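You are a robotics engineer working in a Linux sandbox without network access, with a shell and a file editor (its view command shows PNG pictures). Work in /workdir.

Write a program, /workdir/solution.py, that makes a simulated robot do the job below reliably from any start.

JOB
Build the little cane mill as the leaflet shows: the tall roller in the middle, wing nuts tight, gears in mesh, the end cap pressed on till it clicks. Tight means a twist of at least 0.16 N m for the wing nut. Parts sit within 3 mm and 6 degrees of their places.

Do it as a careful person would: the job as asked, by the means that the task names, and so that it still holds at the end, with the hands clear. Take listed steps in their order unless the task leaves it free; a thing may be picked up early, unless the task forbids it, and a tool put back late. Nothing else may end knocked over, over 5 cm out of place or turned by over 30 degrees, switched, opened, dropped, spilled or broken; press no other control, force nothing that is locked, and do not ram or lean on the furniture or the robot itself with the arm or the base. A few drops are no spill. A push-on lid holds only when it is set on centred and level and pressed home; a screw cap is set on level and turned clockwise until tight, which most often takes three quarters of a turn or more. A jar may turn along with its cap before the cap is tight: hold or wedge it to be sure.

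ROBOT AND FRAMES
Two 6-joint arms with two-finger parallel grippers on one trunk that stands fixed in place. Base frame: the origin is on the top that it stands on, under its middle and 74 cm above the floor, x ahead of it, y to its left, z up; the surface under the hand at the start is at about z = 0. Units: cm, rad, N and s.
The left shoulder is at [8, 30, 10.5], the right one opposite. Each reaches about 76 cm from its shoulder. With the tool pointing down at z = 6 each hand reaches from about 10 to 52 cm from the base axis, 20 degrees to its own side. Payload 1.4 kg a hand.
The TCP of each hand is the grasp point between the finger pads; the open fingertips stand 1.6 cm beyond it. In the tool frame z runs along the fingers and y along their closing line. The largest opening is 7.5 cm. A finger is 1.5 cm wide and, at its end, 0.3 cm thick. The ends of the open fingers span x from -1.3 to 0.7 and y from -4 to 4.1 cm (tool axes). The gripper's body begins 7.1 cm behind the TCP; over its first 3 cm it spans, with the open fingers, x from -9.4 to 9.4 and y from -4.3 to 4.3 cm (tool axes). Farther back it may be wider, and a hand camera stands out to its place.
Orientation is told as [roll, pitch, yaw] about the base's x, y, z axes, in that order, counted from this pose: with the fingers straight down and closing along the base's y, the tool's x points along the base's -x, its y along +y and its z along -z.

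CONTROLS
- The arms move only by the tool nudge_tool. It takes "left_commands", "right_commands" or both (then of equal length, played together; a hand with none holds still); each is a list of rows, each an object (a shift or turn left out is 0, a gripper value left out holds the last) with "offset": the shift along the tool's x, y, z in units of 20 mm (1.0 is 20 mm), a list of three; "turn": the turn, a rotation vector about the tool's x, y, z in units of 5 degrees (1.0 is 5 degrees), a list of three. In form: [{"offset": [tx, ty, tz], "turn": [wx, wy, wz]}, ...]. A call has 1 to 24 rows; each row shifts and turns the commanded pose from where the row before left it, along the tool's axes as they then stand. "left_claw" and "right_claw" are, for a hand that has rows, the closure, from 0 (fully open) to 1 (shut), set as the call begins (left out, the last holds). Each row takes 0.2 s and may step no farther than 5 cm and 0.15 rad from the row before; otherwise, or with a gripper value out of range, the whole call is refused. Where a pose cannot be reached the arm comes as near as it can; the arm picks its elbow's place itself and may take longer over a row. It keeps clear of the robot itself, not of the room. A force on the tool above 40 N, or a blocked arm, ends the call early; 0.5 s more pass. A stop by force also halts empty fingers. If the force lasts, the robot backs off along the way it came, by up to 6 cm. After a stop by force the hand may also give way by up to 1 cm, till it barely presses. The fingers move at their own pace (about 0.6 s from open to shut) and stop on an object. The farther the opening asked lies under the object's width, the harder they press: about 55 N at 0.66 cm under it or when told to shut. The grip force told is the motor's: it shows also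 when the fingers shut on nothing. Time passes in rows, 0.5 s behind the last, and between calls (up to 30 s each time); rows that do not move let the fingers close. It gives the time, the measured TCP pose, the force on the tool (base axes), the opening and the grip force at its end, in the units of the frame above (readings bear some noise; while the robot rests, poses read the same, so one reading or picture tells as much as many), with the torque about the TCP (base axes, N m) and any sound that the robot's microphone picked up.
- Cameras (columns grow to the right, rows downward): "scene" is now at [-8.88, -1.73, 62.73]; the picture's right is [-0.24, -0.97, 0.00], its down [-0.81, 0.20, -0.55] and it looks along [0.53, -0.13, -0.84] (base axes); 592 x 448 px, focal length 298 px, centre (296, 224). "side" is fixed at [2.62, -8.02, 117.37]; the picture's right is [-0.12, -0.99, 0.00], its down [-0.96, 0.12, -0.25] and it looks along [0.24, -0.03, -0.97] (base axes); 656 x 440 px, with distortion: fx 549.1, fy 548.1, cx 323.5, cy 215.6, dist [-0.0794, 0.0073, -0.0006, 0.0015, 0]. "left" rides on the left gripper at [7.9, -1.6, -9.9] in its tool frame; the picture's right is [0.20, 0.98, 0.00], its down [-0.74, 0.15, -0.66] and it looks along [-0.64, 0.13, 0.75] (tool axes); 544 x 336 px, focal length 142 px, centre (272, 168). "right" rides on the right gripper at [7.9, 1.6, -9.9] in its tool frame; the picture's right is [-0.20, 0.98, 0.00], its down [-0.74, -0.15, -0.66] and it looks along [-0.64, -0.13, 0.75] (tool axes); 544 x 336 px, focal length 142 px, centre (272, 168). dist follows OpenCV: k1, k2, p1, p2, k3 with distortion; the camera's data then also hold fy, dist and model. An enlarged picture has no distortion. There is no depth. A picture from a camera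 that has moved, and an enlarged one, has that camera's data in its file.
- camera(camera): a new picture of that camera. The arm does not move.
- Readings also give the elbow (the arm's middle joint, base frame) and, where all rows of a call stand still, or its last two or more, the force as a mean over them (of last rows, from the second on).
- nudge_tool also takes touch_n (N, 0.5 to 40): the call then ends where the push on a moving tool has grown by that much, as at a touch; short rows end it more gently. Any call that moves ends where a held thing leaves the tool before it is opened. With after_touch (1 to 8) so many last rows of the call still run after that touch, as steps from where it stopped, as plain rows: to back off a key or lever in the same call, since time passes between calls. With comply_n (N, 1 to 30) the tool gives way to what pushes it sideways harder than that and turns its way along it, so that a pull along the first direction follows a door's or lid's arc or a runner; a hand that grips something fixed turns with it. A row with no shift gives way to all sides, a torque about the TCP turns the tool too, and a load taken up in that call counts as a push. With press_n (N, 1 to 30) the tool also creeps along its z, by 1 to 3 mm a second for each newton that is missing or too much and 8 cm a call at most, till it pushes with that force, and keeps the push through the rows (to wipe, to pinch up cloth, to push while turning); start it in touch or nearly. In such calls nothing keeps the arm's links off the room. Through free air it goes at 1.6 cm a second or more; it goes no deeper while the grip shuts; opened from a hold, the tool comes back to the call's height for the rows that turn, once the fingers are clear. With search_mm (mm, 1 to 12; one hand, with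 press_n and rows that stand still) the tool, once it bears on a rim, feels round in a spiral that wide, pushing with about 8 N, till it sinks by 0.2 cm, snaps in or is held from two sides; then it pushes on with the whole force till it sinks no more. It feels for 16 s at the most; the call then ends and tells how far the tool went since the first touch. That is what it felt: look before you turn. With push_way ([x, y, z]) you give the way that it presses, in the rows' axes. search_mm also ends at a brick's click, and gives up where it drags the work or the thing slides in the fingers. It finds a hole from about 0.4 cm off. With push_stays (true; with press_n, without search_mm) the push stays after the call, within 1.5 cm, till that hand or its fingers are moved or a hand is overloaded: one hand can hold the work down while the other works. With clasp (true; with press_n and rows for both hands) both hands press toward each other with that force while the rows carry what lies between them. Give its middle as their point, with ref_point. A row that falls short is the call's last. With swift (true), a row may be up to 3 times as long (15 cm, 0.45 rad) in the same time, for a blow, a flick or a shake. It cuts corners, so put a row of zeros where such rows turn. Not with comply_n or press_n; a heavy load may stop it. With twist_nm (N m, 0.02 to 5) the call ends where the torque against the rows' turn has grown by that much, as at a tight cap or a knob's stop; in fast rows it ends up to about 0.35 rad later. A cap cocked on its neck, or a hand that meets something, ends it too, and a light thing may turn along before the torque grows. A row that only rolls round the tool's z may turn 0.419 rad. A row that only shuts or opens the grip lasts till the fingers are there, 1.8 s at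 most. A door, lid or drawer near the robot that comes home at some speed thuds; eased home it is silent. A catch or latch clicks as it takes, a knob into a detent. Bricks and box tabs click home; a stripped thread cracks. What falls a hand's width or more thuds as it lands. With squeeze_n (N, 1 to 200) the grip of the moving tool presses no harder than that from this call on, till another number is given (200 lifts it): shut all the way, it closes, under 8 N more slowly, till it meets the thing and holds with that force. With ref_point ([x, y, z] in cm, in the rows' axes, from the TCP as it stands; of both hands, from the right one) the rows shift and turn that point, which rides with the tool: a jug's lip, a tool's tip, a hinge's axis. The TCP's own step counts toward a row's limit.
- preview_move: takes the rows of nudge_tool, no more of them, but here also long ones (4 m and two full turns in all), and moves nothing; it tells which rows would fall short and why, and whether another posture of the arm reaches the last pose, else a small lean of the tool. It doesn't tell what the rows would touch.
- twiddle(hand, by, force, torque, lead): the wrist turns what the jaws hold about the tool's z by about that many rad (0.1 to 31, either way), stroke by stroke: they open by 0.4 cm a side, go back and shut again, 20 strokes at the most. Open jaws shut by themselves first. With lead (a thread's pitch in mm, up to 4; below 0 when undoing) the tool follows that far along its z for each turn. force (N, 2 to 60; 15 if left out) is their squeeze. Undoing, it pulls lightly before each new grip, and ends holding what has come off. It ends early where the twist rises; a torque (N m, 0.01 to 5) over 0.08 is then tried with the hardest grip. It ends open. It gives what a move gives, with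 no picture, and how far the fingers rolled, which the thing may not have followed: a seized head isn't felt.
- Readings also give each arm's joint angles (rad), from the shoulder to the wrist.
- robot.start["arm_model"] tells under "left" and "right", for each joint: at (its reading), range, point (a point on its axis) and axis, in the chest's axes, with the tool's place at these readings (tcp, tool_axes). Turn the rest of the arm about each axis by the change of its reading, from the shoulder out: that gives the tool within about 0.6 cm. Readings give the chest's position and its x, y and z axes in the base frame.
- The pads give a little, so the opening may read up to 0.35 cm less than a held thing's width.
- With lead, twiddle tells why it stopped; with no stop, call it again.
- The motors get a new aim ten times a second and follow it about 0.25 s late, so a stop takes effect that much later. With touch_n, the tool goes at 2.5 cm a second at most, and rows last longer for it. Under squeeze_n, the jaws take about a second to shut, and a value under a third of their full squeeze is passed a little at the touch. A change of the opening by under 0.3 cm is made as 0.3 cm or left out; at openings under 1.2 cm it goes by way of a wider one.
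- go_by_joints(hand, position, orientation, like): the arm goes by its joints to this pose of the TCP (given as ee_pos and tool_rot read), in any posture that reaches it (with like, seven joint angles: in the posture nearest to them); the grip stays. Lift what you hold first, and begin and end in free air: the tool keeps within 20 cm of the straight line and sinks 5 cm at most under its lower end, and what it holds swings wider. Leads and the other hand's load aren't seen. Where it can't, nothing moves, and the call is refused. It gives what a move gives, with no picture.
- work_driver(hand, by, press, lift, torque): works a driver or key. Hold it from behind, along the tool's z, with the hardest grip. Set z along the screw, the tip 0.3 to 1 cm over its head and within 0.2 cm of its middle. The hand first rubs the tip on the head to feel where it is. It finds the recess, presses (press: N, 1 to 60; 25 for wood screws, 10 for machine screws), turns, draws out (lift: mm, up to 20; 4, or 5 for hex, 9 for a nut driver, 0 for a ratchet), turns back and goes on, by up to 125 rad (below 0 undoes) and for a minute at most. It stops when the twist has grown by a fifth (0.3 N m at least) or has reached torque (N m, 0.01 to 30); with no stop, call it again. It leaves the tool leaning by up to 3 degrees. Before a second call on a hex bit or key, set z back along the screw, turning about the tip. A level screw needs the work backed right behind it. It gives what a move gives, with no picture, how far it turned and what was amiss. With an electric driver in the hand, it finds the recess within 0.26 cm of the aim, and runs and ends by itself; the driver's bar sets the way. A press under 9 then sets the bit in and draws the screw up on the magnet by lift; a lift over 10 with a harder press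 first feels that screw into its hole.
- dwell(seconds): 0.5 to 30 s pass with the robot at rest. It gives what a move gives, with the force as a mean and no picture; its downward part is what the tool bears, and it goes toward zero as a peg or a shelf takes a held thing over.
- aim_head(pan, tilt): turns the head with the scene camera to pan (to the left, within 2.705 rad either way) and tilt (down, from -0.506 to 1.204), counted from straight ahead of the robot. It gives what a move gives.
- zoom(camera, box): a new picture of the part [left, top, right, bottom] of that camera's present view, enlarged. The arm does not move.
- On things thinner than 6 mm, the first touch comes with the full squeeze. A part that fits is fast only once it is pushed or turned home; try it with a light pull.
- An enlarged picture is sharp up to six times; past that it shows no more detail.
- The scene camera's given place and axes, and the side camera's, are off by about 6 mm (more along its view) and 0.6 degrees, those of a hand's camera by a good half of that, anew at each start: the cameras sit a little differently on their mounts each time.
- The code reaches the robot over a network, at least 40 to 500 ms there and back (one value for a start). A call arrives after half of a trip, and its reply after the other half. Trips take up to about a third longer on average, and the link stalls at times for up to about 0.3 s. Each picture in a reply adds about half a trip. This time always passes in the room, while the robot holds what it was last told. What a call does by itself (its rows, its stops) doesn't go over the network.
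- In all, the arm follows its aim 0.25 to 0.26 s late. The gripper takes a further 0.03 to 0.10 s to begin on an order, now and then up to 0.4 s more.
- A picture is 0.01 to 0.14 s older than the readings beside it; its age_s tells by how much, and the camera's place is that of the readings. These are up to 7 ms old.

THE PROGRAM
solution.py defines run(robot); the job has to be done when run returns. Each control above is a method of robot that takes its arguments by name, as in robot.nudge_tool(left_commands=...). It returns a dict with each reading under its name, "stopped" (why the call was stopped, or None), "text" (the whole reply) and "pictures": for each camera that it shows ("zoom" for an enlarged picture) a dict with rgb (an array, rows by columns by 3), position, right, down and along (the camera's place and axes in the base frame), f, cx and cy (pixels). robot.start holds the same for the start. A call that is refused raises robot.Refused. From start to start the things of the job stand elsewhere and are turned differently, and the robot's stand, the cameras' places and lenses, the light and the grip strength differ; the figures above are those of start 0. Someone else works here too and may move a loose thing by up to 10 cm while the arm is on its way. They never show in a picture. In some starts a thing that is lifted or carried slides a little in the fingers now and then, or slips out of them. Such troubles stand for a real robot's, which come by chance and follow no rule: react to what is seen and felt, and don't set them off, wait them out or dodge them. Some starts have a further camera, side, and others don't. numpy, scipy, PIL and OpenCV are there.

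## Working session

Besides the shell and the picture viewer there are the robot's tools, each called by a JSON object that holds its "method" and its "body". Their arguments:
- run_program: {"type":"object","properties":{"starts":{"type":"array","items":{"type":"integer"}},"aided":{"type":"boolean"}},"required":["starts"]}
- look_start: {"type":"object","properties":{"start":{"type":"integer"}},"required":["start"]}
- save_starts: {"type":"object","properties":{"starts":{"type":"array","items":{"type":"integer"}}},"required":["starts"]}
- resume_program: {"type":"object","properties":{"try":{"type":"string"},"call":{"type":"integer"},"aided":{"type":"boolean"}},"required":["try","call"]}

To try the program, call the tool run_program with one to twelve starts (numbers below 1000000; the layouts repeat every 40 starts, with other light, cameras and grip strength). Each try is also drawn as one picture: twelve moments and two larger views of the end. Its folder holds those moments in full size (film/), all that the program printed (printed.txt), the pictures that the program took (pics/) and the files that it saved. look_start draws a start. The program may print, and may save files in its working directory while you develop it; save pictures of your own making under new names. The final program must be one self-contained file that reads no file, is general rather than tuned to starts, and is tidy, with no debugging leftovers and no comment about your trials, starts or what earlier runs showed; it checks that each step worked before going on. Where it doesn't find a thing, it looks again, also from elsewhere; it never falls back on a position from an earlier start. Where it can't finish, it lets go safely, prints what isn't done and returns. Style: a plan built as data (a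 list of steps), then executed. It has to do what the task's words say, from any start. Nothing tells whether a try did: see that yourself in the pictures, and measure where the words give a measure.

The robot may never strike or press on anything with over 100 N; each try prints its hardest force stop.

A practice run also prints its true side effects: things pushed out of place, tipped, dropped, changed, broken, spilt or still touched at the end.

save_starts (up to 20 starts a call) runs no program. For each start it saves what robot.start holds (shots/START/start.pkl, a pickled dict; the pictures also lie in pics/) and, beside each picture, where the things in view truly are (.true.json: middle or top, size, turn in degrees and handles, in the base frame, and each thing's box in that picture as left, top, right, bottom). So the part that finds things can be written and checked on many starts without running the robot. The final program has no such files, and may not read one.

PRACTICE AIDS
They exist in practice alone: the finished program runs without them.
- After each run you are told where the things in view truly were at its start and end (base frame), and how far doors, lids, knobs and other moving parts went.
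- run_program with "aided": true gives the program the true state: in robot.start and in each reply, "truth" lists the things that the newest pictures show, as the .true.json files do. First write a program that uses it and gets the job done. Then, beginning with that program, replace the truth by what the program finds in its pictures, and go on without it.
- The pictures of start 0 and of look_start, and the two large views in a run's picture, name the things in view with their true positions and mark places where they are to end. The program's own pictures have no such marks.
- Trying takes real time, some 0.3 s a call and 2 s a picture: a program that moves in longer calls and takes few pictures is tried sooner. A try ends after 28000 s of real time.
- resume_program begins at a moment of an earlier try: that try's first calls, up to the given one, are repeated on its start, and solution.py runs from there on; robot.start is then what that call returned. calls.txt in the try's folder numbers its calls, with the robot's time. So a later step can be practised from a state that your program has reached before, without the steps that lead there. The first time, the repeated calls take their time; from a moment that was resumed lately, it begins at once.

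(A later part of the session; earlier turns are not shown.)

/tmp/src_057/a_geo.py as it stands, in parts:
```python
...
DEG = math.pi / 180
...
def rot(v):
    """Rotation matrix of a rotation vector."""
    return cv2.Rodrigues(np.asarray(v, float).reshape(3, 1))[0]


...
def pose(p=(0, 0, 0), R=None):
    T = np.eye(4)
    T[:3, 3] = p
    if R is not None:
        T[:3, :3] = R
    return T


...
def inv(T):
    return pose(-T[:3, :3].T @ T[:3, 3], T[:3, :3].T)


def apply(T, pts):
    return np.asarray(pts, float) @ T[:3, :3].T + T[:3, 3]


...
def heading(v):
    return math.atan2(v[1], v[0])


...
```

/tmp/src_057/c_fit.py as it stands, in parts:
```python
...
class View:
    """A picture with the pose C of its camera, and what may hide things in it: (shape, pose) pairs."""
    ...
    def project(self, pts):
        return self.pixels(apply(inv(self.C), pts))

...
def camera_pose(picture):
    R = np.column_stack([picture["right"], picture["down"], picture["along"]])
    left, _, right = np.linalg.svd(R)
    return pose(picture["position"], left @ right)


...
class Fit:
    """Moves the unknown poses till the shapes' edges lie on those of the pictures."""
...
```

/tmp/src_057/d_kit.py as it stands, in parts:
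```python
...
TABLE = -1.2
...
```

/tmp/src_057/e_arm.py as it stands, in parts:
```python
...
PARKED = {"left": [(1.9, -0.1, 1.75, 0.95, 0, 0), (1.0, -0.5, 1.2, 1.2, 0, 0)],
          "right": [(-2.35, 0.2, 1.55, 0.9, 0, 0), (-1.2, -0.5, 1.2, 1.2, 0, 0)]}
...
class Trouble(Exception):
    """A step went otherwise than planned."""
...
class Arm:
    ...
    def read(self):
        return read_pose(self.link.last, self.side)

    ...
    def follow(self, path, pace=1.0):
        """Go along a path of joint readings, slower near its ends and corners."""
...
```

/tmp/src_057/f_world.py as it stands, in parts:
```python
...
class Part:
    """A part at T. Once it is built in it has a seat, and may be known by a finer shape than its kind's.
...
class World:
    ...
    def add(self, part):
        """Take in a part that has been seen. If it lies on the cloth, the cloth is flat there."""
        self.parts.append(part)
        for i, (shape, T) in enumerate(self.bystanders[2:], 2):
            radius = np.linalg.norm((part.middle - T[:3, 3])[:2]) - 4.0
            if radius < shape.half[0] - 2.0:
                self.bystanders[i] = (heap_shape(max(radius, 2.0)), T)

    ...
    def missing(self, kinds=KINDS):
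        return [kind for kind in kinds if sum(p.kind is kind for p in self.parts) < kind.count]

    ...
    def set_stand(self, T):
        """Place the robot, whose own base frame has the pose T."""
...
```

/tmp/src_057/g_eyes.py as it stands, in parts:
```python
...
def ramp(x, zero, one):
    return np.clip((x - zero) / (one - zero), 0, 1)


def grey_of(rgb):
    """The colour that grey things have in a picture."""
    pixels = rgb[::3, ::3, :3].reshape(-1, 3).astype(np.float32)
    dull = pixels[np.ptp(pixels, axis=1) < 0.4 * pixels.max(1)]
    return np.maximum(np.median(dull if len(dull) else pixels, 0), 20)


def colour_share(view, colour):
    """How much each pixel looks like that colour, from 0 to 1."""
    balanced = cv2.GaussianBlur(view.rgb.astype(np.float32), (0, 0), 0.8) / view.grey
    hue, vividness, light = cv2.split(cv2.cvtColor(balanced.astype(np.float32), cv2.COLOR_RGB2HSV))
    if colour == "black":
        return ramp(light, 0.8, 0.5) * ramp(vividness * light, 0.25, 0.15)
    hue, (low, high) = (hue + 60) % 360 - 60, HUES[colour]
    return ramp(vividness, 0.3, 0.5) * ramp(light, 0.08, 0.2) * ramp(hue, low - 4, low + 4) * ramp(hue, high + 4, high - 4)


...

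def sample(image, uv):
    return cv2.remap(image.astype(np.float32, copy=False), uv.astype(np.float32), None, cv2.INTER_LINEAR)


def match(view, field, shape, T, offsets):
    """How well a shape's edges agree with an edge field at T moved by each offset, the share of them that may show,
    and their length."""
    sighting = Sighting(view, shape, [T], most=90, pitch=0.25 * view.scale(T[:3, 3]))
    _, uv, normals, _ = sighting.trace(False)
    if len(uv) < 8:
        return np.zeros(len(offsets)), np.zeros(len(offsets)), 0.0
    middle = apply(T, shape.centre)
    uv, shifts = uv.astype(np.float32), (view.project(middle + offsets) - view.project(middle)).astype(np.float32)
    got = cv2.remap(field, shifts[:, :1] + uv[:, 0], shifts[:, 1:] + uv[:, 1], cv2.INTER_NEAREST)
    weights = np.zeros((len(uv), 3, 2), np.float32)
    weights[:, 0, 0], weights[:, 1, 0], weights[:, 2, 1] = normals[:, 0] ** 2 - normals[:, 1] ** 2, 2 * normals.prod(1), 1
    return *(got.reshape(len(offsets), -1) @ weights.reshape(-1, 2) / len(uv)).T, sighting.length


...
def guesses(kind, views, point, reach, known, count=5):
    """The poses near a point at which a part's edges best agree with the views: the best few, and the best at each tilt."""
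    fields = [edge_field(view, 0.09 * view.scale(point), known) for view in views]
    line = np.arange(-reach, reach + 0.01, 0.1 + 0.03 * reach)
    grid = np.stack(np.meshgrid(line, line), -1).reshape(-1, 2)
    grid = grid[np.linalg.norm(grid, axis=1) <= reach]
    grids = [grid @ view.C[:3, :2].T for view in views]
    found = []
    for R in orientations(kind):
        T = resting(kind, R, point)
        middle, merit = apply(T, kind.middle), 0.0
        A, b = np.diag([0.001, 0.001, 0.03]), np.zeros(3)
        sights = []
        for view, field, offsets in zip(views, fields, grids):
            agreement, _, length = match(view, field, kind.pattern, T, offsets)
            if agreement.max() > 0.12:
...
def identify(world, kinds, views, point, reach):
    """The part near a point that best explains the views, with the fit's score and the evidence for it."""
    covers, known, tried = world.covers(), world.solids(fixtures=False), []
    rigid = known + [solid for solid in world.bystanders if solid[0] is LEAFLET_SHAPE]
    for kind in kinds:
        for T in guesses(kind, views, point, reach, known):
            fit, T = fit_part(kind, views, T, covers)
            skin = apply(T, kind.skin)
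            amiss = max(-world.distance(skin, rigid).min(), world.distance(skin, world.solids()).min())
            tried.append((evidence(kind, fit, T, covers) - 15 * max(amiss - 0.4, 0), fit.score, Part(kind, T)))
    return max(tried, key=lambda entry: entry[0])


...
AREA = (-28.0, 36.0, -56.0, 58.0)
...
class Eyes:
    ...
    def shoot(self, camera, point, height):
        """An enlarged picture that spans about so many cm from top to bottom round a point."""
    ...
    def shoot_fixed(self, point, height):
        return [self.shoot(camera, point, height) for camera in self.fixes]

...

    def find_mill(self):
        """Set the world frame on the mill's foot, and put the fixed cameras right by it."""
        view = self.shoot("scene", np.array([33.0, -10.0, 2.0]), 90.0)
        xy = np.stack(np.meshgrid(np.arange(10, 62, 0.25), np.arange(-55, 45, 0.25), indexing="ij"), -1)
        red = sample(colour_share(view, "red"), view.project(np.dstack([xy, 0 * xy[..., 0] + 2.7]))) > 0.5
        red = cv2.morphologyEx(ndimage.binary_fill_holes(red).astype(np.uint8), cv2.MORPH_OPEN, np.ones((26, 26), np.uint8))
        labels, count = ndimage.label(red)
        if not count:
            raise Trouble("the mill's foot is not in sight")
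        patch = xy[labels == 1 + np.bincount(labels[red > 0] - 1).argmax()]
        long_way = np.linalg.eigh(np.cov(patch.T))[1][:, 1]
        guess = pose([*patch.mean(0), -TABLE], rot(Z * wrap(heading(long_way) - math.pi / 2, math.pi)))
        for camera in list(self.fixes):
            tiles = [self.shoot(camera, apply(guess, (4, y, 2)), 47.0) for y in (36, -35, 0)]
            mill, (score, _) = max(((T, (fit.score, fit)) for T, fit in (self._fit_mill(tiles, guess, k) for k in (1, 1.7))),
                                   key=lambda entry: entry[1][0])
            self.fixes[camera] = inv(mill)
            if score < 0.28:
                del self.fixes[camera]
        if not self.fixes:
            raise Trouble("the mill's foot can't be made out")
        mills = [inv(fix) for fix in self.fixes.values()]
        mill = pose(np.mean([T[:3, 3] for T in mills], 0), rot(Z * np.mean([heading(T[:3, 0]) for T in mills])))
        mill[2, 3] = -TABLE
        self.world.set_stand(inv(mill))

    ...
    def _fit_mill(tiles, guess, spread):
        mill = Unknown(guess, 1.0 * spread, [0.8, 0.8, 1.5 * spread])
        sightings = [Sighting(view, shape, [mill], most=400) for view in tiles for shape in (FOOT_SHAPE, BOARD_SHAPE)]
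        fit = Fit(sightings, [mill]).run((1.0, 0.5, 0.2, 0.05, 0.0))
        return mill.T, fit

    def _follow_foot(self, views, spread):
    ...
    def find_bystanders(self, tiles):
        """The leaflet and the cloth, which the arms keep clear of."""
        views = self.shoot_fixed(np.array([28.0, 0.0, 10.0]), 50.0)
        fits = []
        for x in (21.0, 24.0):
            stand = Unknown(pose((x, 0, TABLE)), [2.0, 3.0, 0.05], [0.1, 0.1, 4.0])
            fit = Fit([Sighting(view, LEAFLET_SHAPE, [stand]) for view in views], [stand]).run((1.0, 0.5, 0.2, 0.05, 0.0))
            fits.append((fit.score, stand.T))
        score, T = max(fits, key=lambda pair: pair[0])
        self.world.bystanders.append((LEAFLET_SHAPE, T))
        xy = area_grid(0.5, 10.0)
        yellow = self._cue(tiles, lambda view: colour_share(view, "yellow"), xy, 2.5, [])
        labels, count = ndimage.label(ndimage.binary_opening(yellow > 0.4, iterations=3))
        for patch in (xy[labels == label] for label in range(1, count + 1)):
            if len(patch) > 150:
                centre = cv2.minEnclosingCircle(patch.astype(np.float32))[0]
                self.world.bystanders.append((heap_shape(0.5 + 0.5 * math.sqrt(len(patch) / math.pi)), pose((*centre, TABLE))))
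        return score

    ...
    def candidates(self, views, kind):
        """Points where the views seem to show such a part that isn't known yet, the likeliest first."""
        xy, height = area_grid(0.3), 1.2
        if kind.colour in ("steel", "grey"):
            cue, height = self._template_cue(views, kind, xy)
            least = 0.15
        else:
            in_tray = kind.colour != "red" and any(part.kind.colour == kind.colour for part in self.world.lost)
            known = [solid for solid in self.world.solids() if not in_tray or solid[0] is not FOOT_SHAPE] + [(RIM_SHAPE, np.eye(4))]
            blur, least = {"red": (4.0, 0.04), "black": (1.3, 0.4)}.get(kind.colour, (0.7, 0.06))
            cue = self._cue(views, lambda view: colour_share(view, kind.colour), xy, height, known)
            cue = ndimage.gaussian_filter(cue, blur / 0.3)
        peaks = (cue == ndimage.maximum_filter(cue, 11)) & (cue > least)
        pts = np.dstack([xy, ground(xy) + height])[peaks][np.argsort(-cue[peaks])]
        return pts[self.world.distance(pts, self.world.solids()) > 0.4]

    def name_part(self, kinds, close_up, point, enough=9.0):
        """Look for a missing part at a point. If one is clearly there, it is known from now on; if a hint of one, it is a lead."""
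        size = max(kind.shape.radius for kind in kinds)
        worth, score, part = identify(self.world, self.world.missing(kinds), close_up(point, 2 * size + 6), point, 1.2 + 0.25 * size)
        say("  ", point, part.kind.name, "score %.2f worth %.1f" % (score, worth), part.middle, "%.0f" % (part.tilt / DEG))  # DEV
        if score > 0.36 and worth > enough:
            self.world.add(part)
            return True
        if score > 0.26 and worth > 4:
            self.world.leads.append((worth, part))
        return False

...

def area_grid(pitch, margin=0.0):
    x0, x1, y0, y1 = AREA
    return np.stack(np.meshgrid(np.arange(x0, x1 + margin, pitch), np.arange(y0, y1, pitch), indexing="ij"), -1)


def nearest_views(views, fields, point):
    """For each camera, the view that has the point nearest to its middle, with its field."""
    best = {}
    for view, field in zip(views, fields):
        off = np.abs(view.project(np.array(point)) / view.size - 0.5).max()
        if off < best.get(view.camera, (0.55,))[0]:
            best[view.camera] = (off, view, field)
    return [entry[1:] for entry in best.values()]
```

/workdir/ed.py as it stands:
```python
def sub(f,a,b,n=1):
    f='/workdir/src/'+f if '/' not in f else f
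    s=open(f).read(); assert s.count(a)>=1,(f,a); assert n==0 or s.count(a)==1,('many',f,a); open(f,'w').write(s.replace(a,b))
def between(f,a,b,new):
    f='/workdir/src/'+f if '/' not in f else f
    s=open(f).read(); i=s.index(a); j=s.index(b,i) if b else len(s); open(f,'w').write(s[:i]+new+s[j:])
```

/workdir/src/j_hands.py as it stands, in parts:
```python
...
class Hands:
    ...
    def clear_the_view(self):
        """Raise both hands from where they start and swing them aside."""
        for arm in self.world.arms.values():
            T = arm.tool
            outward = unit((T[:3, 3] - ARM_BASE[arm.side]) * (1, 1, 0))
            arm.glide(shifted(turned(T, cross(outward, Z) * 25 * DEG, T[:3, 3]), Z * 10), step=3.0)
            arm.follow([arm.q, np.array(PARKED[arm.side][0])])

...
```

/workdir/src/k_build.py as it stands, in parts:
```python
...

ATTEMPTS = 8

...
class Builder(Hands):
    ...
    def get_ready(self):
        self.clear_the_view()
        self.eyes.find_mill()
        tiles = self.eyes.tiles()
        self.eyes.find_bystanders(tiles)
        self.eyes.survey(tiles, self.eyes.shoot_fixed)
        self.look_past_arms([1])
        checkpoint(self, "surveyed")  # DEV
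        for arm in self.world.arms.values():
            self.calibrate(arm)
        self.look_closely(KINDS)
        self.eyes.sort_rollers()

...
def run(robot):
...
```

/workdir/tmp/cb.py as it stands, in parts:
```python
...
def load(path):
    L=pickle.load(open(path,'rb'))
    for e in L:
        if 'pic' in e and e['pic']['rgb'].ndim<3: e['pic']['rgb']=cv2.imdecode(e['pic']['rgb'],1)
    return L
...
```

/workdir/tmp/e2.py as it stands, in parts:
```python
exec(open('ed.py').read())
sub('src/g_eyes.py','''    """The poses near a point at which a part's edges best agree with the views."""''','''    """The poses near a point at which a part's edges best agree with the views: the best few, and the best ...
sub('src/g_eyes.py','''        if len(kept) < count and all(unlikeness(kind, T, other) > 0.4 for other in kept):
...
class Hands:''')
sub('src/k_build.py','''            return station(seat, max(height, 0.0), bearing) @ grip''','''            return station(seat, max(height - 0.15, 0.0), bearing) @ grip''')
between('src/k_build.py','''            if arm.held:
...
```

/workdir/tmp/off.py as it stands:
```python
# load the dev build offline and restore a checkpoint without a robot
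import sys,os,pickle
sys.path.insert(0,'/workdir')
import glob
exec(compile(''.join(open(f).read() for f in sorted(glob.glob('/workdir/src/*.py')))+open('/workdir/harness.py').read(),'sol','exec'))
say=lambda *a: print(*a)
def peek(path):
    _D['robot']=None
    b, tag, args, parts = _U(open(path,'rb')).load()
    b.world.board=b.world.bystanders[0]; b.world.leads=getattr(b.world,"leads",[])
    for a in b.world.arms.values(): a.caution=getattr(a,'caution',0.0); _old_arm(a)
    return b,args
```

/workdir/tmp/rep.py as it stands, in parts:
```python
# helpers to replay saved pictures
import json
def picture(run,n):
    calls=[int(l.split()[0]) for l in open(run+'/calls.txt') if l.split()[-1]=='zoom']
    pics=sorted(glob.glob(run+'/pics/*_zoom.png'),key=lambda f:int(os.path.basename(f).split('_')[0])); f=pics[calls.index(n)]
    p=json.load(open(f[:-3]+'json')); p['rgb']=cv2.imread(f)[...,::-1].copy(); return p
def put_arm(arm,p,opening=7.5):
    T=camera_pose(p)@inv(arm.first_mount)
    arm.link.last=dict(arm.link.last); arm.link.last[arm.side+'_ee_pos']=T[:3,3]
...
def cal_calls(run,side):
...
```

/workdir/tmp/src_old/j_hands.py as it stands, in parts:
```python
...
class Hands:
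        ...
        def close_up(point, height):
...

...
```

View /workdir/tmp/m.png

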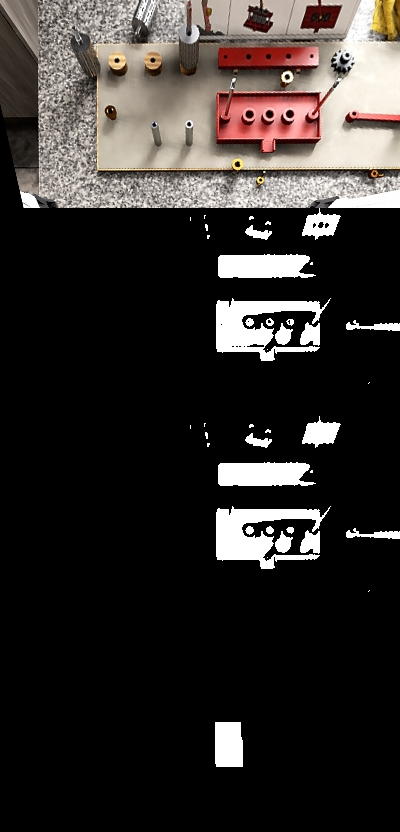

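```bash
cd /workdir && grep -n "def foot_shape" -A22 src/d_kit.py; sed -n 1,200p src/f_world.py; head -30 src/a_geo.py
```

```text
17:def foot_shape():
18-    s = Shape(0.2, COLOURED)
19-    s.box(-5.8, 5.8, -12.8, 12.8, 0, 1.0, False)
20-    s.box(-8.5, -5.6, -1.6, 1.6, 0, 1.7, False)
21-    corners = np.array([(-5.8, -2), (-5.8, -12.8), (5.8, -12.8), (5.8, 12.8), (-5.8, 12.8), (-5.8, 2)])
22-    for a, b in zip(corners, corners[1:]):
23-        low, high = np.minimum(a, b) - 0.2, np.maximum(a, b) + 0.2
24-        s.box(low[0], high[0], low[1], high[1], 0, 2.0, False)
25-        s.rod((*a, 2.0), (*b, 2.0), 0.2, paint=OUTLINE)
26-    for y in SHAFTS:
27-        s.drum(1.7, 1.0, 2.5, (0, y), (False, True), False, 0.12)
28-        s.circle(0.92, 2.35, (0, y), (1.07, 2.5), 0.12)
29-    for y in STUDS:
30-        s.drum(1.3, 1.0, 2.5, (0, y), (False, True), False, 0.12)
31-        s.drum(0.39, 2.5, STUD_TOP - 0.05, (0, y), (False, False))
32-        s.circle(0.3, STUD_TOP, (0, y))
33-    return s.finish()
34-
35-
36-def board_shape():
37-    s, (x0, x1, y0, y1) = Shape(0.5, COLOURED), BOARD
38-    for inset, z in ((0.22, 0.08), (0.0, -0.28)):
39-        s.loop(at_height([(x0 + inset, y0 + inset), (x1 - inset, y0 + inset), (x1 - inset, y1 - inset),


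# ---------------------------------------------------------------- what stands where, and room to move

FAR = 3.0


@dataclass(eq=False)
class Part:
    """A part at T. Once it is built in it has a seat, and may be known by a finer shape than its kind's.
    Misses are the hands and tool poses with which it has been gripped in vain; home is where it was last taken from."""
    kind: Kind
    T: np.ndarray
    seat: np.ndarray = None
    detail: Shape = None
    misses: tuple = ()
    home: np.ndarray = None
    tight: bool = False

    @property
    def middle(self):
        return apply(self.T, self.kind.middle)

    @property
    def tilt(self):
        return angle_between(self.T[:3, 2], Z)


class World:
    def __init__(self):
        self.parts, self.lost, self.leads, self.arms, self.mill = [], [], [], {}, np.eye(4)
        self.board, self.stand = (BOARD_SHAPE, np.eye(4)), []
        self.bystanders = [self.board]

    def add(self, part):
        """Take in a part that has been seen. If it lies on the cloth, the cloth is flat there."""
        self.parts.append(part)
        for i, (shape, T) in enumerate(self.bystanders[2:], 2):
            radius = np.linalg.norm((part.middle - T[:3, 3])[:2]) - 4.0
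            if radius < shape.half[0] - 2.0:
                self.bystanders[i] = (heap_shape(max(radius, 2.0)), T)

    def lose(self, part):
        self.parts.remove(part)
        self.lost.append(part)

    def with_parts(self, parts):
        other = copy.copy(self)
        other.parts = parts
        return other

    def move_mill(self, T):
        for part in self.seated():
            part.T, part.seat = T @ inv(self.mill) @ part.T, T @ inv(self.mill) @ part.seat
        self.mill = T

    def seated(self, *kinds):
        return [p for p in self.parts if p.seat is not None and (not kinds or p.kind in kinds)]

    def seated_at(self, seat, *kinds):
        return min(self.seated(*kinds), key=lambda p: np.linalg.norm(p.seat[:2, 3] - seat[:2, 3]))

    def loose(self, kind=None):
        return [p for p in self.parts if p.seat is None and (kind is None or p.kind is kind)]

    def missing(self, kinds=KINDS):
        return [kind for kind in kinds if sum(p.kind is kind for p in self.parts) < kind.count]

    def is_open(self, seat, kind, parts):
        """Whether none of these parts stands over the seat of a part of that kind."""
        over = [(p.kind.solid, p.T) for p in parts if p.T[2, 3] > seat[2, 3] + 0.1 and p.kind is not kind]
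        return self.distance_to(seat[:3, 3] + np.outer(np.arange(0, 18, 0.5), Z), over).min() > 0.3

    def open_leads(self, kinds):
        """Where the pictures have hinted at a missing part, the likeliest first."""
        leads = []
        for _, part in sorted(self.leads, key=lambda lead: -lead[0]):
            if part.kind in self.missing(kinds) and all(np.linalg.norm(part.middle - p.middle) > 1.5 for p in self.parts + leads):
                leads.append(part)
        return leads

    def set_stand(self, T):
        """Place the robot, whose own base frame has the pose T."""
        trunk = Shape()
        trunk.rod((0, 0, 0), (0, 0, 10), 6.0)
        trunk.rod((0, 0, 8), (-10, 0, 70), 4.0)
        for shoulder in ARM_BASE.values():
            trunk.rod(shoulder * (1, 1, 0), shoulder + 4 * Z, 4.5)
        self.stand = [(trunk.finish(), T)]
        for arm in self.arms.values():
            arm.stand = T

    def solids(self, without=(), fixtures=True):
        """Everything but the arms, as (shape, pose) pairs."""
        held = [arm.held for arm in self.arms.values()]
        parts = [(p.kind.solid, p.T) for p in self.parts if p not in without and p not in held]
        return parts + [(FOOT_SHAPE, self.mill)] + self.bystanders if fixtures else parts

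    def covers(self, without=()):
        return self.solids(without) + [(SLAB_SHAPE, np.eye(4))]

    def distance(self, pts, solids, reach=FAR):
        return np.minimum(ground_distance(pts), self.distance_to(pts, solids, reach))

    @staticmethod
    def distance_to(pts, solids, reach=FAR):
        """How far points (n, 3) lie from the solids; true up to `reach` (a number, or one for each)."""
        best = np.full(len(pts), 99.0)
        if not len(pts):
            return best
        low, high, most = pts.min(0), pts.max(0), np.max(reach)
        reach = np.broadcast_to(reach, len(pts))
        for shape, T in solids:
            centre, half = apply(T, shape.centre), np.abs(T[:3, :3]) @ shape.half
            if (centre + half + most < low).any() or (centre - half - most > high).any():
                continue
            near = np.flatnonzero(pts[:, 2] < centre[2] + half[2] + reach)
            for axis in (1, 0):
                near = near[abs(pts[near, axis] - centre[axis]) < half[axis] + reach[near]]
            for some in np.array_split(near, len(near) // 20000 + 1) if len(near) else ():
                best[some] = np.minimum(best[some], shape.distance(apply(inv(T), pts[some])))
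        return best

    def clearance(self, T, balls, solids, reach=FAR):
        """For each pose (n, 4, 4) of a set of balls, the least gap between them and the solids."""
        pts = balls[:, :3] @ T[:, :3, :3].transpose(0, 2, 1) + T[:, None, :3, 3]
        radii = np.tile(balls[:, 3], len(T))
        gaps = self.distance(pts.reshape(-1, 3), solids, radii + reach) - radii
        return np.minimum(gaps.reshape(len(T), len(balls)).min(1, initial=reach), reach)

    def arm_clearance(self, arm, q, opening, without=(), load=None, reach=FAR):
        """For readings (n, 6), the least gap round the arm, its hand and the balls that it carries."""
        points, axes, T = arm.chain(q)
        solids = self.solids(without) + self.stand
        balls = hand_balls(arm.side, round(opening, 1))
        gaps = self.clearance(T, balls if load is None else np.vstack([balls, load]), solids, reach)
        for (a, b, r), count in zip(link_ends(points, axes)[2:], (5, 3, 3)):
            pts = np.linspace(a, b, count).reshape(-1, 3)
            gaps = np.minimum(gaps, self.distance(pts, solids, r + reach).reshape(count, len(q)).min(0) - r)
        return np.minimum(gaps, arm.room(q, opening))

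    @staticmethod
    def load_of(arm):
        """Balls round the part that an arm holds, in the tool's frame."""
        skin = apply(arm.in_hand, arm.held.kind.skin[::2]) if arm.held else np.zeros((0, 3))
        return np.column_stack([skin, np.full(len(skin), 0.1)])

    def find_path(self, arm, goal):
        """Joint readings from where the arm is to the goal, clear of everything."""
        start, opening, load, rng = arm.q, arm.opening, self.load_of(arm), np.random.default_rng(1)
        ends = np.array([start, goal])
        end_gaps, end_places = self.arm_clearance(arm, ends, opening, load=load), arm.tool_at(ends)[:, :3, 3]
        most_droop = max(0.11, arm.droop(ends).max() + 0.02)

        def length(path):
            return float(np.linalg.norm(np.diff(path, axis=0) * [45, 45, 35, 20, 18, 8], axis=1).sum())

        def room_to_spare(q):
            away = np.linalg.norm(arm.tool_at(q)[:, None, :3, 3] - end_places, axis=-1)
            needed = np.minimum((end_gaps - 0.2 * abs(end_gaps) - 0.1 + growth * away).min(1), margin)
            return np.minimum(self.arm_clearance(arm, q, opening, load=load) - needed, most_droop - arm.droop(q))

        def free(a, b):
            q = np.linspace(a, b, math.ceil(length([a, b])) + 2)
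            return room_to_spare(q[len(q) // 8::len(q) // 4 + 1]).min() > 0 and room_to_spare(q).min() > 0

        def onward(path, spread):
            """Steps up or aside from the end of a path, those that gain the most room first."""
            q, T = path[-1], arm.tool_at(path[-1])
            lifted, room = arm.joints(np.array([shifted(T, Z * height) for height in (2.5, 5, 8, 12)]))
            lifts = rng.uniform(0, 1 + 3 * spread, (24, 1)) * [0, -0.5, -0.2, 0.1, 0, 0]
            vias = np.clip(q + lifts + rng.normal(0, spread, (24, 6)), JOINT_LOW + 0.1, JOINT_HIGH - 0.1)
            vias = np.vstack([lifted[room > 0.03], vias[vias[:, 2] > 0.6]])
            gains = 25 * self.arm_clearance(arm, vias, opening, load=load) + 10 * spread * arm.tool_at(vias)[:, 2, 3].clip(0, 35)
            return [(length(path + [via]) - gain, path + [via]) for via, gain in zip(vias, gains)]

        def grown(paths, spread):
            some = paths[:1] + paths[1:][-6::2] + [paths[i] for i in rng.integers(0, len(paths), len(paths) // 10)]
            longer = sorted((pair for path in some for pair in onward(path, spread)), key=lambda pair: pair[0])
            return list(itertools.islice((path for _, path in longer[:40] if free(*path[-2:])), 6))

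        def straightened(path):
            for i in range(1, len(path) - 1):
                if free(path[i - 1], path[i + 1]):
                    return straightened(path[:i] + path[i + 1:])
            return path

        for growth, margin, rounds in ((0.3, 2.2, 1), (0.12, 1.5, 1), (0.04, 0.8, 3)):
            firsts, lasts = [[start]], [[goal]]
            for spread in (None, *(0.04, 0.15, 0.3, 0.45) * rounds):
                known = len(firsts), len(lasts)
                if spread:
                    firsts, lasts = firsts + grown(firsts, spread), lasts + grown(lasts, spread)
                pairs = [(a, b) for i, a in enumerate(firsts) for j, b in enumerate(lasts)
                         if not spread or i >= known[0] or j >= known[1]]
                for a, b in sorted(pairs, key=lambda ab: length(ab[0] + ab[1][::-1]))[:200]:
                    if free(a[-1], b[-1]):
                        return straightened(a + b[::-1])
        raise Trouble(f"no free way for the {arm.side} arm")
import copy
import itertools
import math
import re
from contextlib import suppress
from dataclasses import astuple, dataclass
from functools import lru_cache

import cv2
import numpy as np
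from scipy import ndimage, optimize, spatial
from scipy.spatial.transform import Rotation

# ---------------------------------------------------------------- rigid motions (cm, rad)

X, Y, Z = np.eye(3)
DEG = math.pi / 180
TOOL_DOWN = np.diag([-1.0, 1.0, -1.0])


def unit(v):
    v = np.asarray(v, float)
    return v / max(np.linalg.norm(v), 1e-12)


def cross(a, b):
    a, b = np.asarray(a, float), np.asarray(b, float)
    return a[..., [1, 2, 0]] * b[..., [2, 0, 1]] - a[..., [2, 0, 1]] * b[..., [1, 2, 0]]
```

```bash
cd /workdir && export OMP_NUM_THREADS=1 OPENBLAS_NUM_THREADS=1 && python3 - <<'EOF'
from ed import *
sub('g_eyes.py', 'def colour_share(view, colour):', 'def colour_share(view, colour, vivid=0.4):')
sub('g_eyes.py', 'return ramp(vividness, 0.3, 0.5) * ramp(light, 0.08, 0.2) * ramp(hue, low - 4, low + 4) * ramp(hue, high + 4, high - 4)',
 'in_hue = ramp(hue, low - 4, low + 4) * ramp(hue, high + 4, high - 4)\n    return ramp(vividness, vivid - 0.1, vivid + 0.1) * ramp(light, 0.08, 0.2) * in_hue')
sub('g_eyes.py', '''def match(view, field, shape, T, offsets):''', '''def foot_guess(views):
    """The pose in the base frame at which the foot's outline has the most red in it and the least round it."""
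    xy, around = grid((5, 66, -60, 50), 0.25), grid((-16, 16.1, -16, 16.1), 0.25)
    pts = np.dstack([xy, np.full(xy.shape[:2], 1.5 - TABLE)])
    red, tried = sum(sample(colour_share(view, "red", 0.25), view.project(pts)) for view in views), []
    for R in (rot(Z * turn * DEG) for turn in range(-90, 90, 2)):
        outside = (abs(around @ R[:2, :2]) - (6.0, 13.0)).max(-1)
        merit = cv2.filter2D(red, -1, np.select([outside < 0, outside < 1.5], [1.0, -1.0]))
        tried.append((merit.max(), pose([*xy.reshape(-1, 2)[merit.argmax()], -TABLE], R)))
    return max(tried, key=lambda pair: pair[0])[1]


def match(view, field, shape, T, offsets):''')
between('g_eyes.py', '    def find_mill(self):', '    @staticmethod\n    def _fit_mill', '''    def find_mill(self):
        """Set the world frame on the mill's foot, and put the fixed cameras right by it. Returns whether it showed."""
        guess, mills = foot_guess(self.shoot_fixed(np.array([33.0, -10.0, 2.0]), 90.0)), {}
        for camera in self.fixes:
            tiles = [self.shoot(camera, apply(guess, (4, y, 2)), 47.0) for y in (36, -35, 0)]
            score, mill = max((self._fit_mill(tiles, guess, spread) for spread in (1, 1.7)), key=lambda pair: pair[0])
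            say("foot", camera, "%.2f" % score, mill[:3, 3], guess[:3, 3], "%.1f %.1f" % (heading(mill[:3, 0]) / DEG, heading(guess[:3, 0]) / DEG))  # DEV
            if score > 0.28:
                mills[camera] = mill
        if mills:
            self.fixes = {camera: inv(mill) for camera, mill in mills.items()}
            x, y, turn = np.mean([(*T[:2, 3], heading(T[:3, 0])) for T in mills.values()], 0)
            self.world.set_stand(inv(pose((x, y, -TABLE), rot(Z * turn))))
        return bool(mills)

''')
sub('g_eyes.py', '''        fit = Fit(sightings, [mill]).run((1.0, 0.5, 0.2, 0.05, 0.0))
        return mill.T, fit
''', '''        return Fit(sightings, [mill]).run((1.0, 0.5, 0.2, 0.05, 0.0)).score, mill.T
''')
between('g_eyes.py', 'def area_grid(pitch, margin=0.0):', 'def nearest_views', '')
sub('g_eyes.py', 'def sample(image, uv):', '''def grid(area, pitch):
    x0, x1, y0, y1 = area
    return np.stack(np.meshgrid(np.arange(x0, x1, pitch), np.arange(y0, y1, pitch), indexing="ij"), -1)


def sample(image, uv):''')
sub('g_eyes.py', 'xy = area_grid(0.5, 10.0)', 'xy = grid(np.add(AREA, (0, 10, 0, 0)), 0.5)')
sub('g_eyes.py', 'xy, height = area_grid(0.3), 1.2', 'xy, height = grid(AREA, 0.3), 1.2')
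sub('g_eyes.py', '''    line = np.arange(-reach, reach + 0.01, 0.1 + 0.03 * reach)
    grid = np.stack(np.meshgrid(line, line), -1).reshape(-1, 2)
    grid = grid[np.linalg.norm(grid, axis=1) <= reach]
    grids = [grid @ view.C[:3, :2].T for view in views]
''', '''    square = grid((-reach, reach + 0.01) * 2, 0.1 + 0.03 * reach).reshape(-1, 2)
    grids = [square[np.linalg.norm(square, axis=1) <= reach] @ view.C[:3, :2].T for view in views]
''')
sub('k_build.py', '''        self.clear_the_view()
        self.eyes.find_mill()
''', '''        self.clear_the_view()
        if not self.eyes.find_mill():
            for arm in self.world.arms.values():
                arm.follow([arm.q, np.array(PARKED[arm.side][1])])
            if not self.eyes.find_mill():
                raise Trouble("the mill's foot can't be made out")
''')
EOF
grep -n "area_grid\|grid" src/*.py | grep -v "^src/g_eyes" ; python3 build.py dev; cat > tmp/fm.py <<'EOF'
exec(open('tmp/off.py').read()); exec(open('tmp/rep.py').read())
seen=set(); out=[]
def V(f):
    p=json.load(open(f[:-3]+'json')); p['rgb']=cv2.imread(f)[...,::-1].copy()
    return View(p,camera_pose(p),'scene',[],grey_of(p['rgb'])),p
files=[(r.split('start')[1], sorted(glob.glob(r+'/pics/*_zoom.png'))[:1]) for r in sorted(glob.glob('runs/0[3-5]*'))]
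files+=[('s'+r.split('/')[1],[r+'/pics/000_scene.png']) for r in sorted(glob.glob('shots/*'))]
for s,f in files:
    if not f or s in seen or not os.path.exists(f[0]): continue
    v,p=V(f[0])
    if abs(p['position'][2]-62)>12 or p['f']>480: continue
    seen.add(s); T=foot_guess([v]); x,y=T[:2,3]
    dx=min((x-a for a in (32.5,27.5)),key=abs); dy=min((y-a for a in (-22,-12,-7,-2)),key=abs); h=heading(T[:3,0])/DEG
    out.append((dx,dy,h))
    if max(abs(dx),abs(dy),abs(h)/2)>1.6: print(s,x,y,h)
out=np.array(out); print(len(out), out.mean(0), out.std(0), abs(out).max(0))
EOF
time python3 tmp/fm.py
```

```text
src/h_plan.py:124:    xy, solids = area_grid(2.0).reshape(-1, 2), world.solids([part]) + world.stand
3003 lines
UNDEFINED area_grid in free_places
s0 34.5 -22.25 -2.0
s1 34.25 -13.5 -2.0
s19 34.5 -21.5 2.0
s22 34.5 -20.5 2.0
s38 34.5 -22.0 -2.0
107 [ 0.07  0.01 -0.28] [0.81 0.58 1.98] [2.  1.5 2. ]
real	1m3.159s
user	1m1.567s
sys	0m1.058s
```

```bash
cd /workdir && export OMP_NUM_THREADS=1 OPENBLAS_NUM_THREADS=1 && sed -i 's/xy, solids = area_grid(2.0)/xy, solids = grid(AREA, 2.0)/' src/h_plan.py && sed -i 's/- (6.0, 13.0)).max(-1)/- (6.1, 13.1)).max(-1)/' src/g_eyes.py && python3 - <<'EOF'
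import glob,re,collections
for run in ('059','057'):
    d=collections.defaultdict(list)
    for f in glob.glob('runs/%s*/log.txt'%run):
        for l in open(f):
            m=re.search(r'\] ([a-z ]+) score ([\d.]+) worth ([-\d.]+)',l)
            if m and float(m.group(2))>0.26: d[m.group(1)].append((float(m.group(2)),float(m.group(3))))
    print(run)
    for k,v in d.items(): print('  ',k,' '.join('%d/%d'%(a*100,b) for a,b in sorted(set((round(a,2),round(b)) for a,b in v))[:22]))
EOF
```

```text
059
   bridge 79/66 80/65 83/67 83/68 83/69 83/70
   crank 51/19 53/8 55/14 56/14 56/15 57/14 57/15 59/16 60/12 60/14 61/27
   bush 33/2 35/7 45/12 55/8 56/16 57/9 59/9 59/15 60/10 60/12 61/6 61/10 62/6 62/10 62/12 64/10 64/11 65/10 65/13 65/14 70/11 71/21
   wing nut 28/-1 28/0 28/1 28/2 28/1 28/2 28/3 30/0 30/1 30/2 30/4 31/0 32/1 32/2 32/3 33/2 34/1 34/2 34/4 35/3 35/4 36/2
   end cap 27/4 28/8 28/-1 30/2 30/3 30/9 31/2 31/9 33/2 33/7 33/8 36/4 37/3 37/4 38/3 38/4 38/5 39/4 39/5 39/10 41/4 42/3
   side roller 27/2 28/2 28/3 28/2 30/3 31/4 33/5 34/5 40/13 41/8 41/15 42/8 43/8 43/15 44/9 45/9 45/20 46/10 47/10 48/10 49/11 50/11
   king roller 28/2 28/3 28/2 30/3 42/9 43/6 43/16 44/7 45/8 46/11 48/11 49/12 50/22 52/13
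   gear 32/2 32/22 34/0 35/10 37/10 38/4 38/10 47/22 48/22 50/10 51/18 51/20 51/24 52/7 52/21 52/38 54/8 54/24 55/8 56/9 56/9 57/9
   spacer 27/1 28/1 28/2 28/2 30/1 30/2 30/3 31/4 32/1 32/2 33/2 33/3 33/4 34/2 34/3 35/2 35/3 36/2 36/3 37/2 37/3 38/3
057
   bridge 81/136 81/139 82/139 82/140 82/141 83/155 84/145
   crank 52/25 53/25 54/26 55/27 55/28 56/28 57/26 57/29
   bush 55/15 56/16 56/18 56/23 57/25 59/18 59/32 60/19 60/23 61/18 62/19 62/20 63/19 63/20 64/20 64/21 65/21 66/21 67/21
   wing nut 32/5 37/2 47/11 48/12 49/12 50/9 50/12 50/17 52/14 53/13 54/7 54/14 56/16 56/20 57/16 57/17 59/20 60/21 61/10
   end cap 31/4 31/7 32/7 50/9 56/11 60/12 61/14 61/17 62/13 64/14 66/14
   side roller 27/4 27/5 39/7 39/14 40/14 41/5 41/15 42/16 42/17 43/18 44/18 45/19 45/20 46/18 46/21 48/20 49/21
   king roller 28/7 31/5 32/9 33/10 33/11 37/14 42/19 43/18 43/20 45/20 48/26 48/35 50/28
   gear 44/8 45/41 48/47 49/14 49/38 49/52 51/15 52/16 53/16 55/17 56/18 56/19 56/51 56/17 56/18 56/26 59/55 61/19 61/20 62/20 63/22 65/18
   spacer 36/5 36/6 37/1 49/9 54/13 55/14 57/15 59/14 59/15 60/15 60/16 61/16 63/17 65/18 68/20
```

```bash
cd /workdir && export OMP_NUM_THREADS=1 OPENBLAS_NUM_THREADS=1 && python3 - <<'EOF'
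from ed import *
sub('g_eyes.py', '''    """The part near a point that best explains the views, with the fit's score and the evidence for it."""''', '''    """The part near a point that best explains the views, with the evidence for it and its fit."""''')
sub('g_eyes.py', "15 * max(amiss - 0.4, 0), fit.score, Part(kind, T)))", "15 * max(amiss - 0.4, 0), fit, Part(kind, T)))")
between('g_eyes.py', '        worth, score, part = identify(', '            self.world.leads.append', '''        worth, fit, part = identify(self.world, self.world.missing(kinds), close_up(point, 2 * size + 6), point, 1.2 + 0.25 * size)
        say("  ", point, part.kind.name, "score %.2f worth %.1f" % (fit.score, worth), part.middle, "%.0f" % (part.tilt / DEG), fit.counts)  # DEV
        seen_twice = sum(count > 30 for count in fit.counts) > 1
        if fit.score > (0.36 if seen_twice else 0.41) and worth > enough or fit.score > 0.47 and worth > 5:
            self.world.add(part)
            return True
        if fit.score > 0.26 and worth > 4:
''')
sub('k_build.py', 'ATTEMPTS = 8', 'ATTEMPTS = 12')
EOF
python3 build.py dev; W=200 ./lg.sh 059_start313 815 all | grep "turn \|TRUE\|CK step\|seen \|route\|opened"
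```

```text
3004 lines
 815 2873 CK step put on the middle gear
 818 2881 turn king roller ['-35:0.32', '-17:0.34', '6:0.52', '7:0.58', '7:0.59', '8:0.53'] -> 7.0 [401]
 818 2883 route put on the middle gear right 2.3 [ 10.84 -21.78   1.28] tilt 0 w 2.35 lean 20 [-0.24  0.42  2.99]
 857 2984 opened [-0.17 -0.   -0.06] [-0.12 -0.05 -0.  ]
 860 2987 seen gear [0.55 0.5 ] [0.55 0.56] [218, 180] place [ 0.12 -0.04 -0.07] [-0.03  0.26  0.11] tool [ 0.08 -0.11  0.01] 0.1
 861 2989 TRUE [([32.6, -11.9, 13.5], -30.0, 0), ([48.6, -59.2, 1.2], -177.0, 0), ([42.9, -44.8, 2.4], -84.0, 0)]
 862 2990 CK step mesh the right gear
 865 2997 turn side roller ['-21:0.45', '-17:0.50', '-16:0.50', '-14:0.48', '12:0.24', '32:0.39'] -> -15.7 [244]
 866 2998 turn gear ['-15:0.16', '-0:0.60', '-0:0.60', '-0:0.60', '-0:0.61', '0:0.60'] -> 0.1 [450]
 866 2999 route mesh the right gear right 1.5 [ 10.35 -32.78   1.25] tilt 0 w 2.35 lean 20 [-0.24  0.42  2.99]
 907 3114 opened [-0.13 -0.07  0.1 ] [ 0.29 -0.28 -0.  ]
 910 3118 seen gear [0.57 0.46] [0.55 0.59] [242, 286] place [ 0.11 -0.01 -0.03] [ 0.1   0.25 -0.82] tool [ 0.1  -0.05 -0.01] 0.5
 911 3119 TRUE [([32.5, -12.0, 13.5], -23.0, 0), ([48.6, -59.2, 1.2], -177.0, 0), ([32.6, -17.0, 13.5], -46.0, 0)]
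 912 3120 CK step mesh the left gear
 915 3127 turn side roller ['-34:0.47', '-32:0.45', '-10:0.29', '-3:0.28', '20:0.45', '24:0.47'] -> -21.4 [242]
 916 3128 turn gear ['-23:0.58', '-10:0.17', '-5:0.17', '7:0.61', '7:0.61', '7:0.61'] -> 7.3 [450]
 916 3129 route mesh the left gear right 1.7 [ 15.16 -46.27   0.99] tilt 1 w 2.35 lean 19 [-0.24  0.42  2.99]
 922 3139 route mesh the left gear right 4.8 [ 15.88 -47.03   0.21] tilt 0 w 2.35 lean 20 [-0.24  0.42  2.99]
 932 3150 route mesh the left gear right 1.7 [ 15.92 -47.08   0.17] tilt 0 w 2.35 lean 20 [-0.24  0.42  2.99]
 965 3287 opened [-0.08  0.02 -0.03] [-0.11 -0.17 -0.  ]
 968 3291 seen gear [0.57 0.4 ] [0.57 0.58] [226, 319] place [-0.07  0.04 -0.02] [0.42 0.24 0.1 ] tool [ 0.05 -0.03  0.04] 0.2
 969 3293 TRUE [([32.5, -12.0, 13.5], -23.0, 0), ([32.5, -6.9, 13.5], -112.0, 0), ([32.6, -17.0, 13.5], -46.0, 0)]
 970 3294 CK step put on the crank
 973 3302 turn king roller ['-42:0.54', '-17:0.28', '-13:0.26', '15:0.54', '16:0.55', '17:0.55'] -> 16.1 [242]
 973 3307 route put on the crank right 2.5 [  3.93 -28.62   3.56] tilt 0 w 1.50 lean 20 [1.7  0.   2.05]
1009 3520 opened [-0.04  0.03 -0.05] [-0.02 -0.29 -0.06]
1012 3523 seen crank [0.58 0.42] [0.58 0.52] [292, 307] place [ 0.16  0.18 -0.27] [-0.16  3.36  0.8 ] tool [-0.11 -0.06  0.03] 0.1
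1013 3524 TRUE [([38.5, -8.5, 17.8], 31.0, 4)]
1014 3525 CK step press on the end cap
1014 3537 route press on the end cap right 9.6 [ 26.4  -31.84  -0.24] tilt 48 w 2.20 lean 35 [0.   1.34 1.09]
1021 3555 CK step press on the end cap
1094 3645 CK step press on the end cap
1094 3645 route press on the end cap right 2.7 [ -5.13 -40.03   0.58] tilt 1 w 2.20 lean 21 [0.   0.5  2.15]
1141 3971 opened [-0.53  0.09 -0.47] [ 0.01 -2.12 -0.09]
1144 3975 seen end cap [0.66 0.42] [0.63 0.75] [250, 75] place [ 0.03  0.03 -0.03] [-0.19 -0.07 -0.  ] tool [ 0.02 -0.08 -0.  ] 0.3
1145 3977 TRUE [([32.6, -11.9, 17.5], -102.0, 1)]
```

```bash
cd /workdir && for f in runs/05[129]*/log.txt; do echo -n "${f:5:12} "; grep -A1 "seen crank\|seen end cap" $f | grep TRUE | awk '{$1="";$2="";$3=""; printf "%s", $0}'; echo; done; ls runs/059_start313; cat runs/059_start313/*.json | head -c 600
```

```text
051_start206    [([38.5, -18.6, 17.8], 30.0, 4)]   [([32.6, -21.9, 17.5], 103.0, 1)]
051_start211 
051_start213    [([38.6, -18.5, 17.8], 30.0, 4)]   [([32.7, -21.9, 17.5], -17.0, 1)]
051_start215 
051_start218    [([38.5, 1.6, 17.8], 30.0, 4)]   [([32.6, -1.9, 17.5], 13.0, 1)]
051_start224    [([38.5, -8.4, 17.8], 30.0, 4)]   [([32.6, -11.8, 17.5], 153.0, 1)]
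051_start234    [([33.5, -3.5, 17.8], 30.0, 4)]   [([27.6, -6.8, 17.5], -111.0, 1)]
051_start235    [([33.5, -3.6, 17.8], 30.0, 4)]   [([27.5, -7.0, 17.5], 46.0, 1)]
052_start245    [([38.5, -8.4, 17.8], 31.0, 4)]   [([32.5, -12.0, 17.5], -147.0, 0)]
052_start247 
052_start248    [([38.6, -8.5, 17.8], 30.0, 4)]   [([32.7, -11.9, 17.5], -36.0, 1)]
052_start250 
052_start252    [([38.7, 1.6, 17.7], 30.0, 5)]   [([32.7, -1.8, 17.5], -114.0, 1)]
052_start254 
052_start256 
052_start257    [([38.7, -8.4, 17.7], 30.0, 4)]   [([32.7, -11.8, 17.5], 142.0, 1)]
059_start285    [([38.5, -8.4, 17.8], 30.0, 4)]   [([32.7, -11.9, 17.5], -22.0, 1)]
059_start293    [([38.5, -18.6, 17.8], 30.0, 4)]   [([32.6, -22.0, 17.5], -5.0, 1)]
059_start295    [([38.5, -8.5, 17.8], 31.0, 4)]   [([32.6, -12.0, 17.5], 40.0, 1)]
059_start312    [([38.6, -8.6, 17.8], 30.0, 4)]   [([32.7, -11.9, 17.5], -5.0, 1)]
059_start313    [([38.5, -8.5, 17.8], 31.0, 4)]   [([32.6, -11.9, 17.5], -102.0, 1)]
059_start314    [([33.5, -3.4, 17.8], 30.0, 4)]   [([27.6, -6.9, 17.5], -95.0, 1)]
059_start316    [([38.5, -18.5, 17.8], 30.0, 4)]   [([32.6, -22.0, 17.5], -8.0, 0)]
059_start319 
calls.txt
ck
dbg
film
film.png
log.txt
moves.txt
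pics
printed.txt
solution.pycat: 'runs/059_start313/*.json': No such file or directory
```

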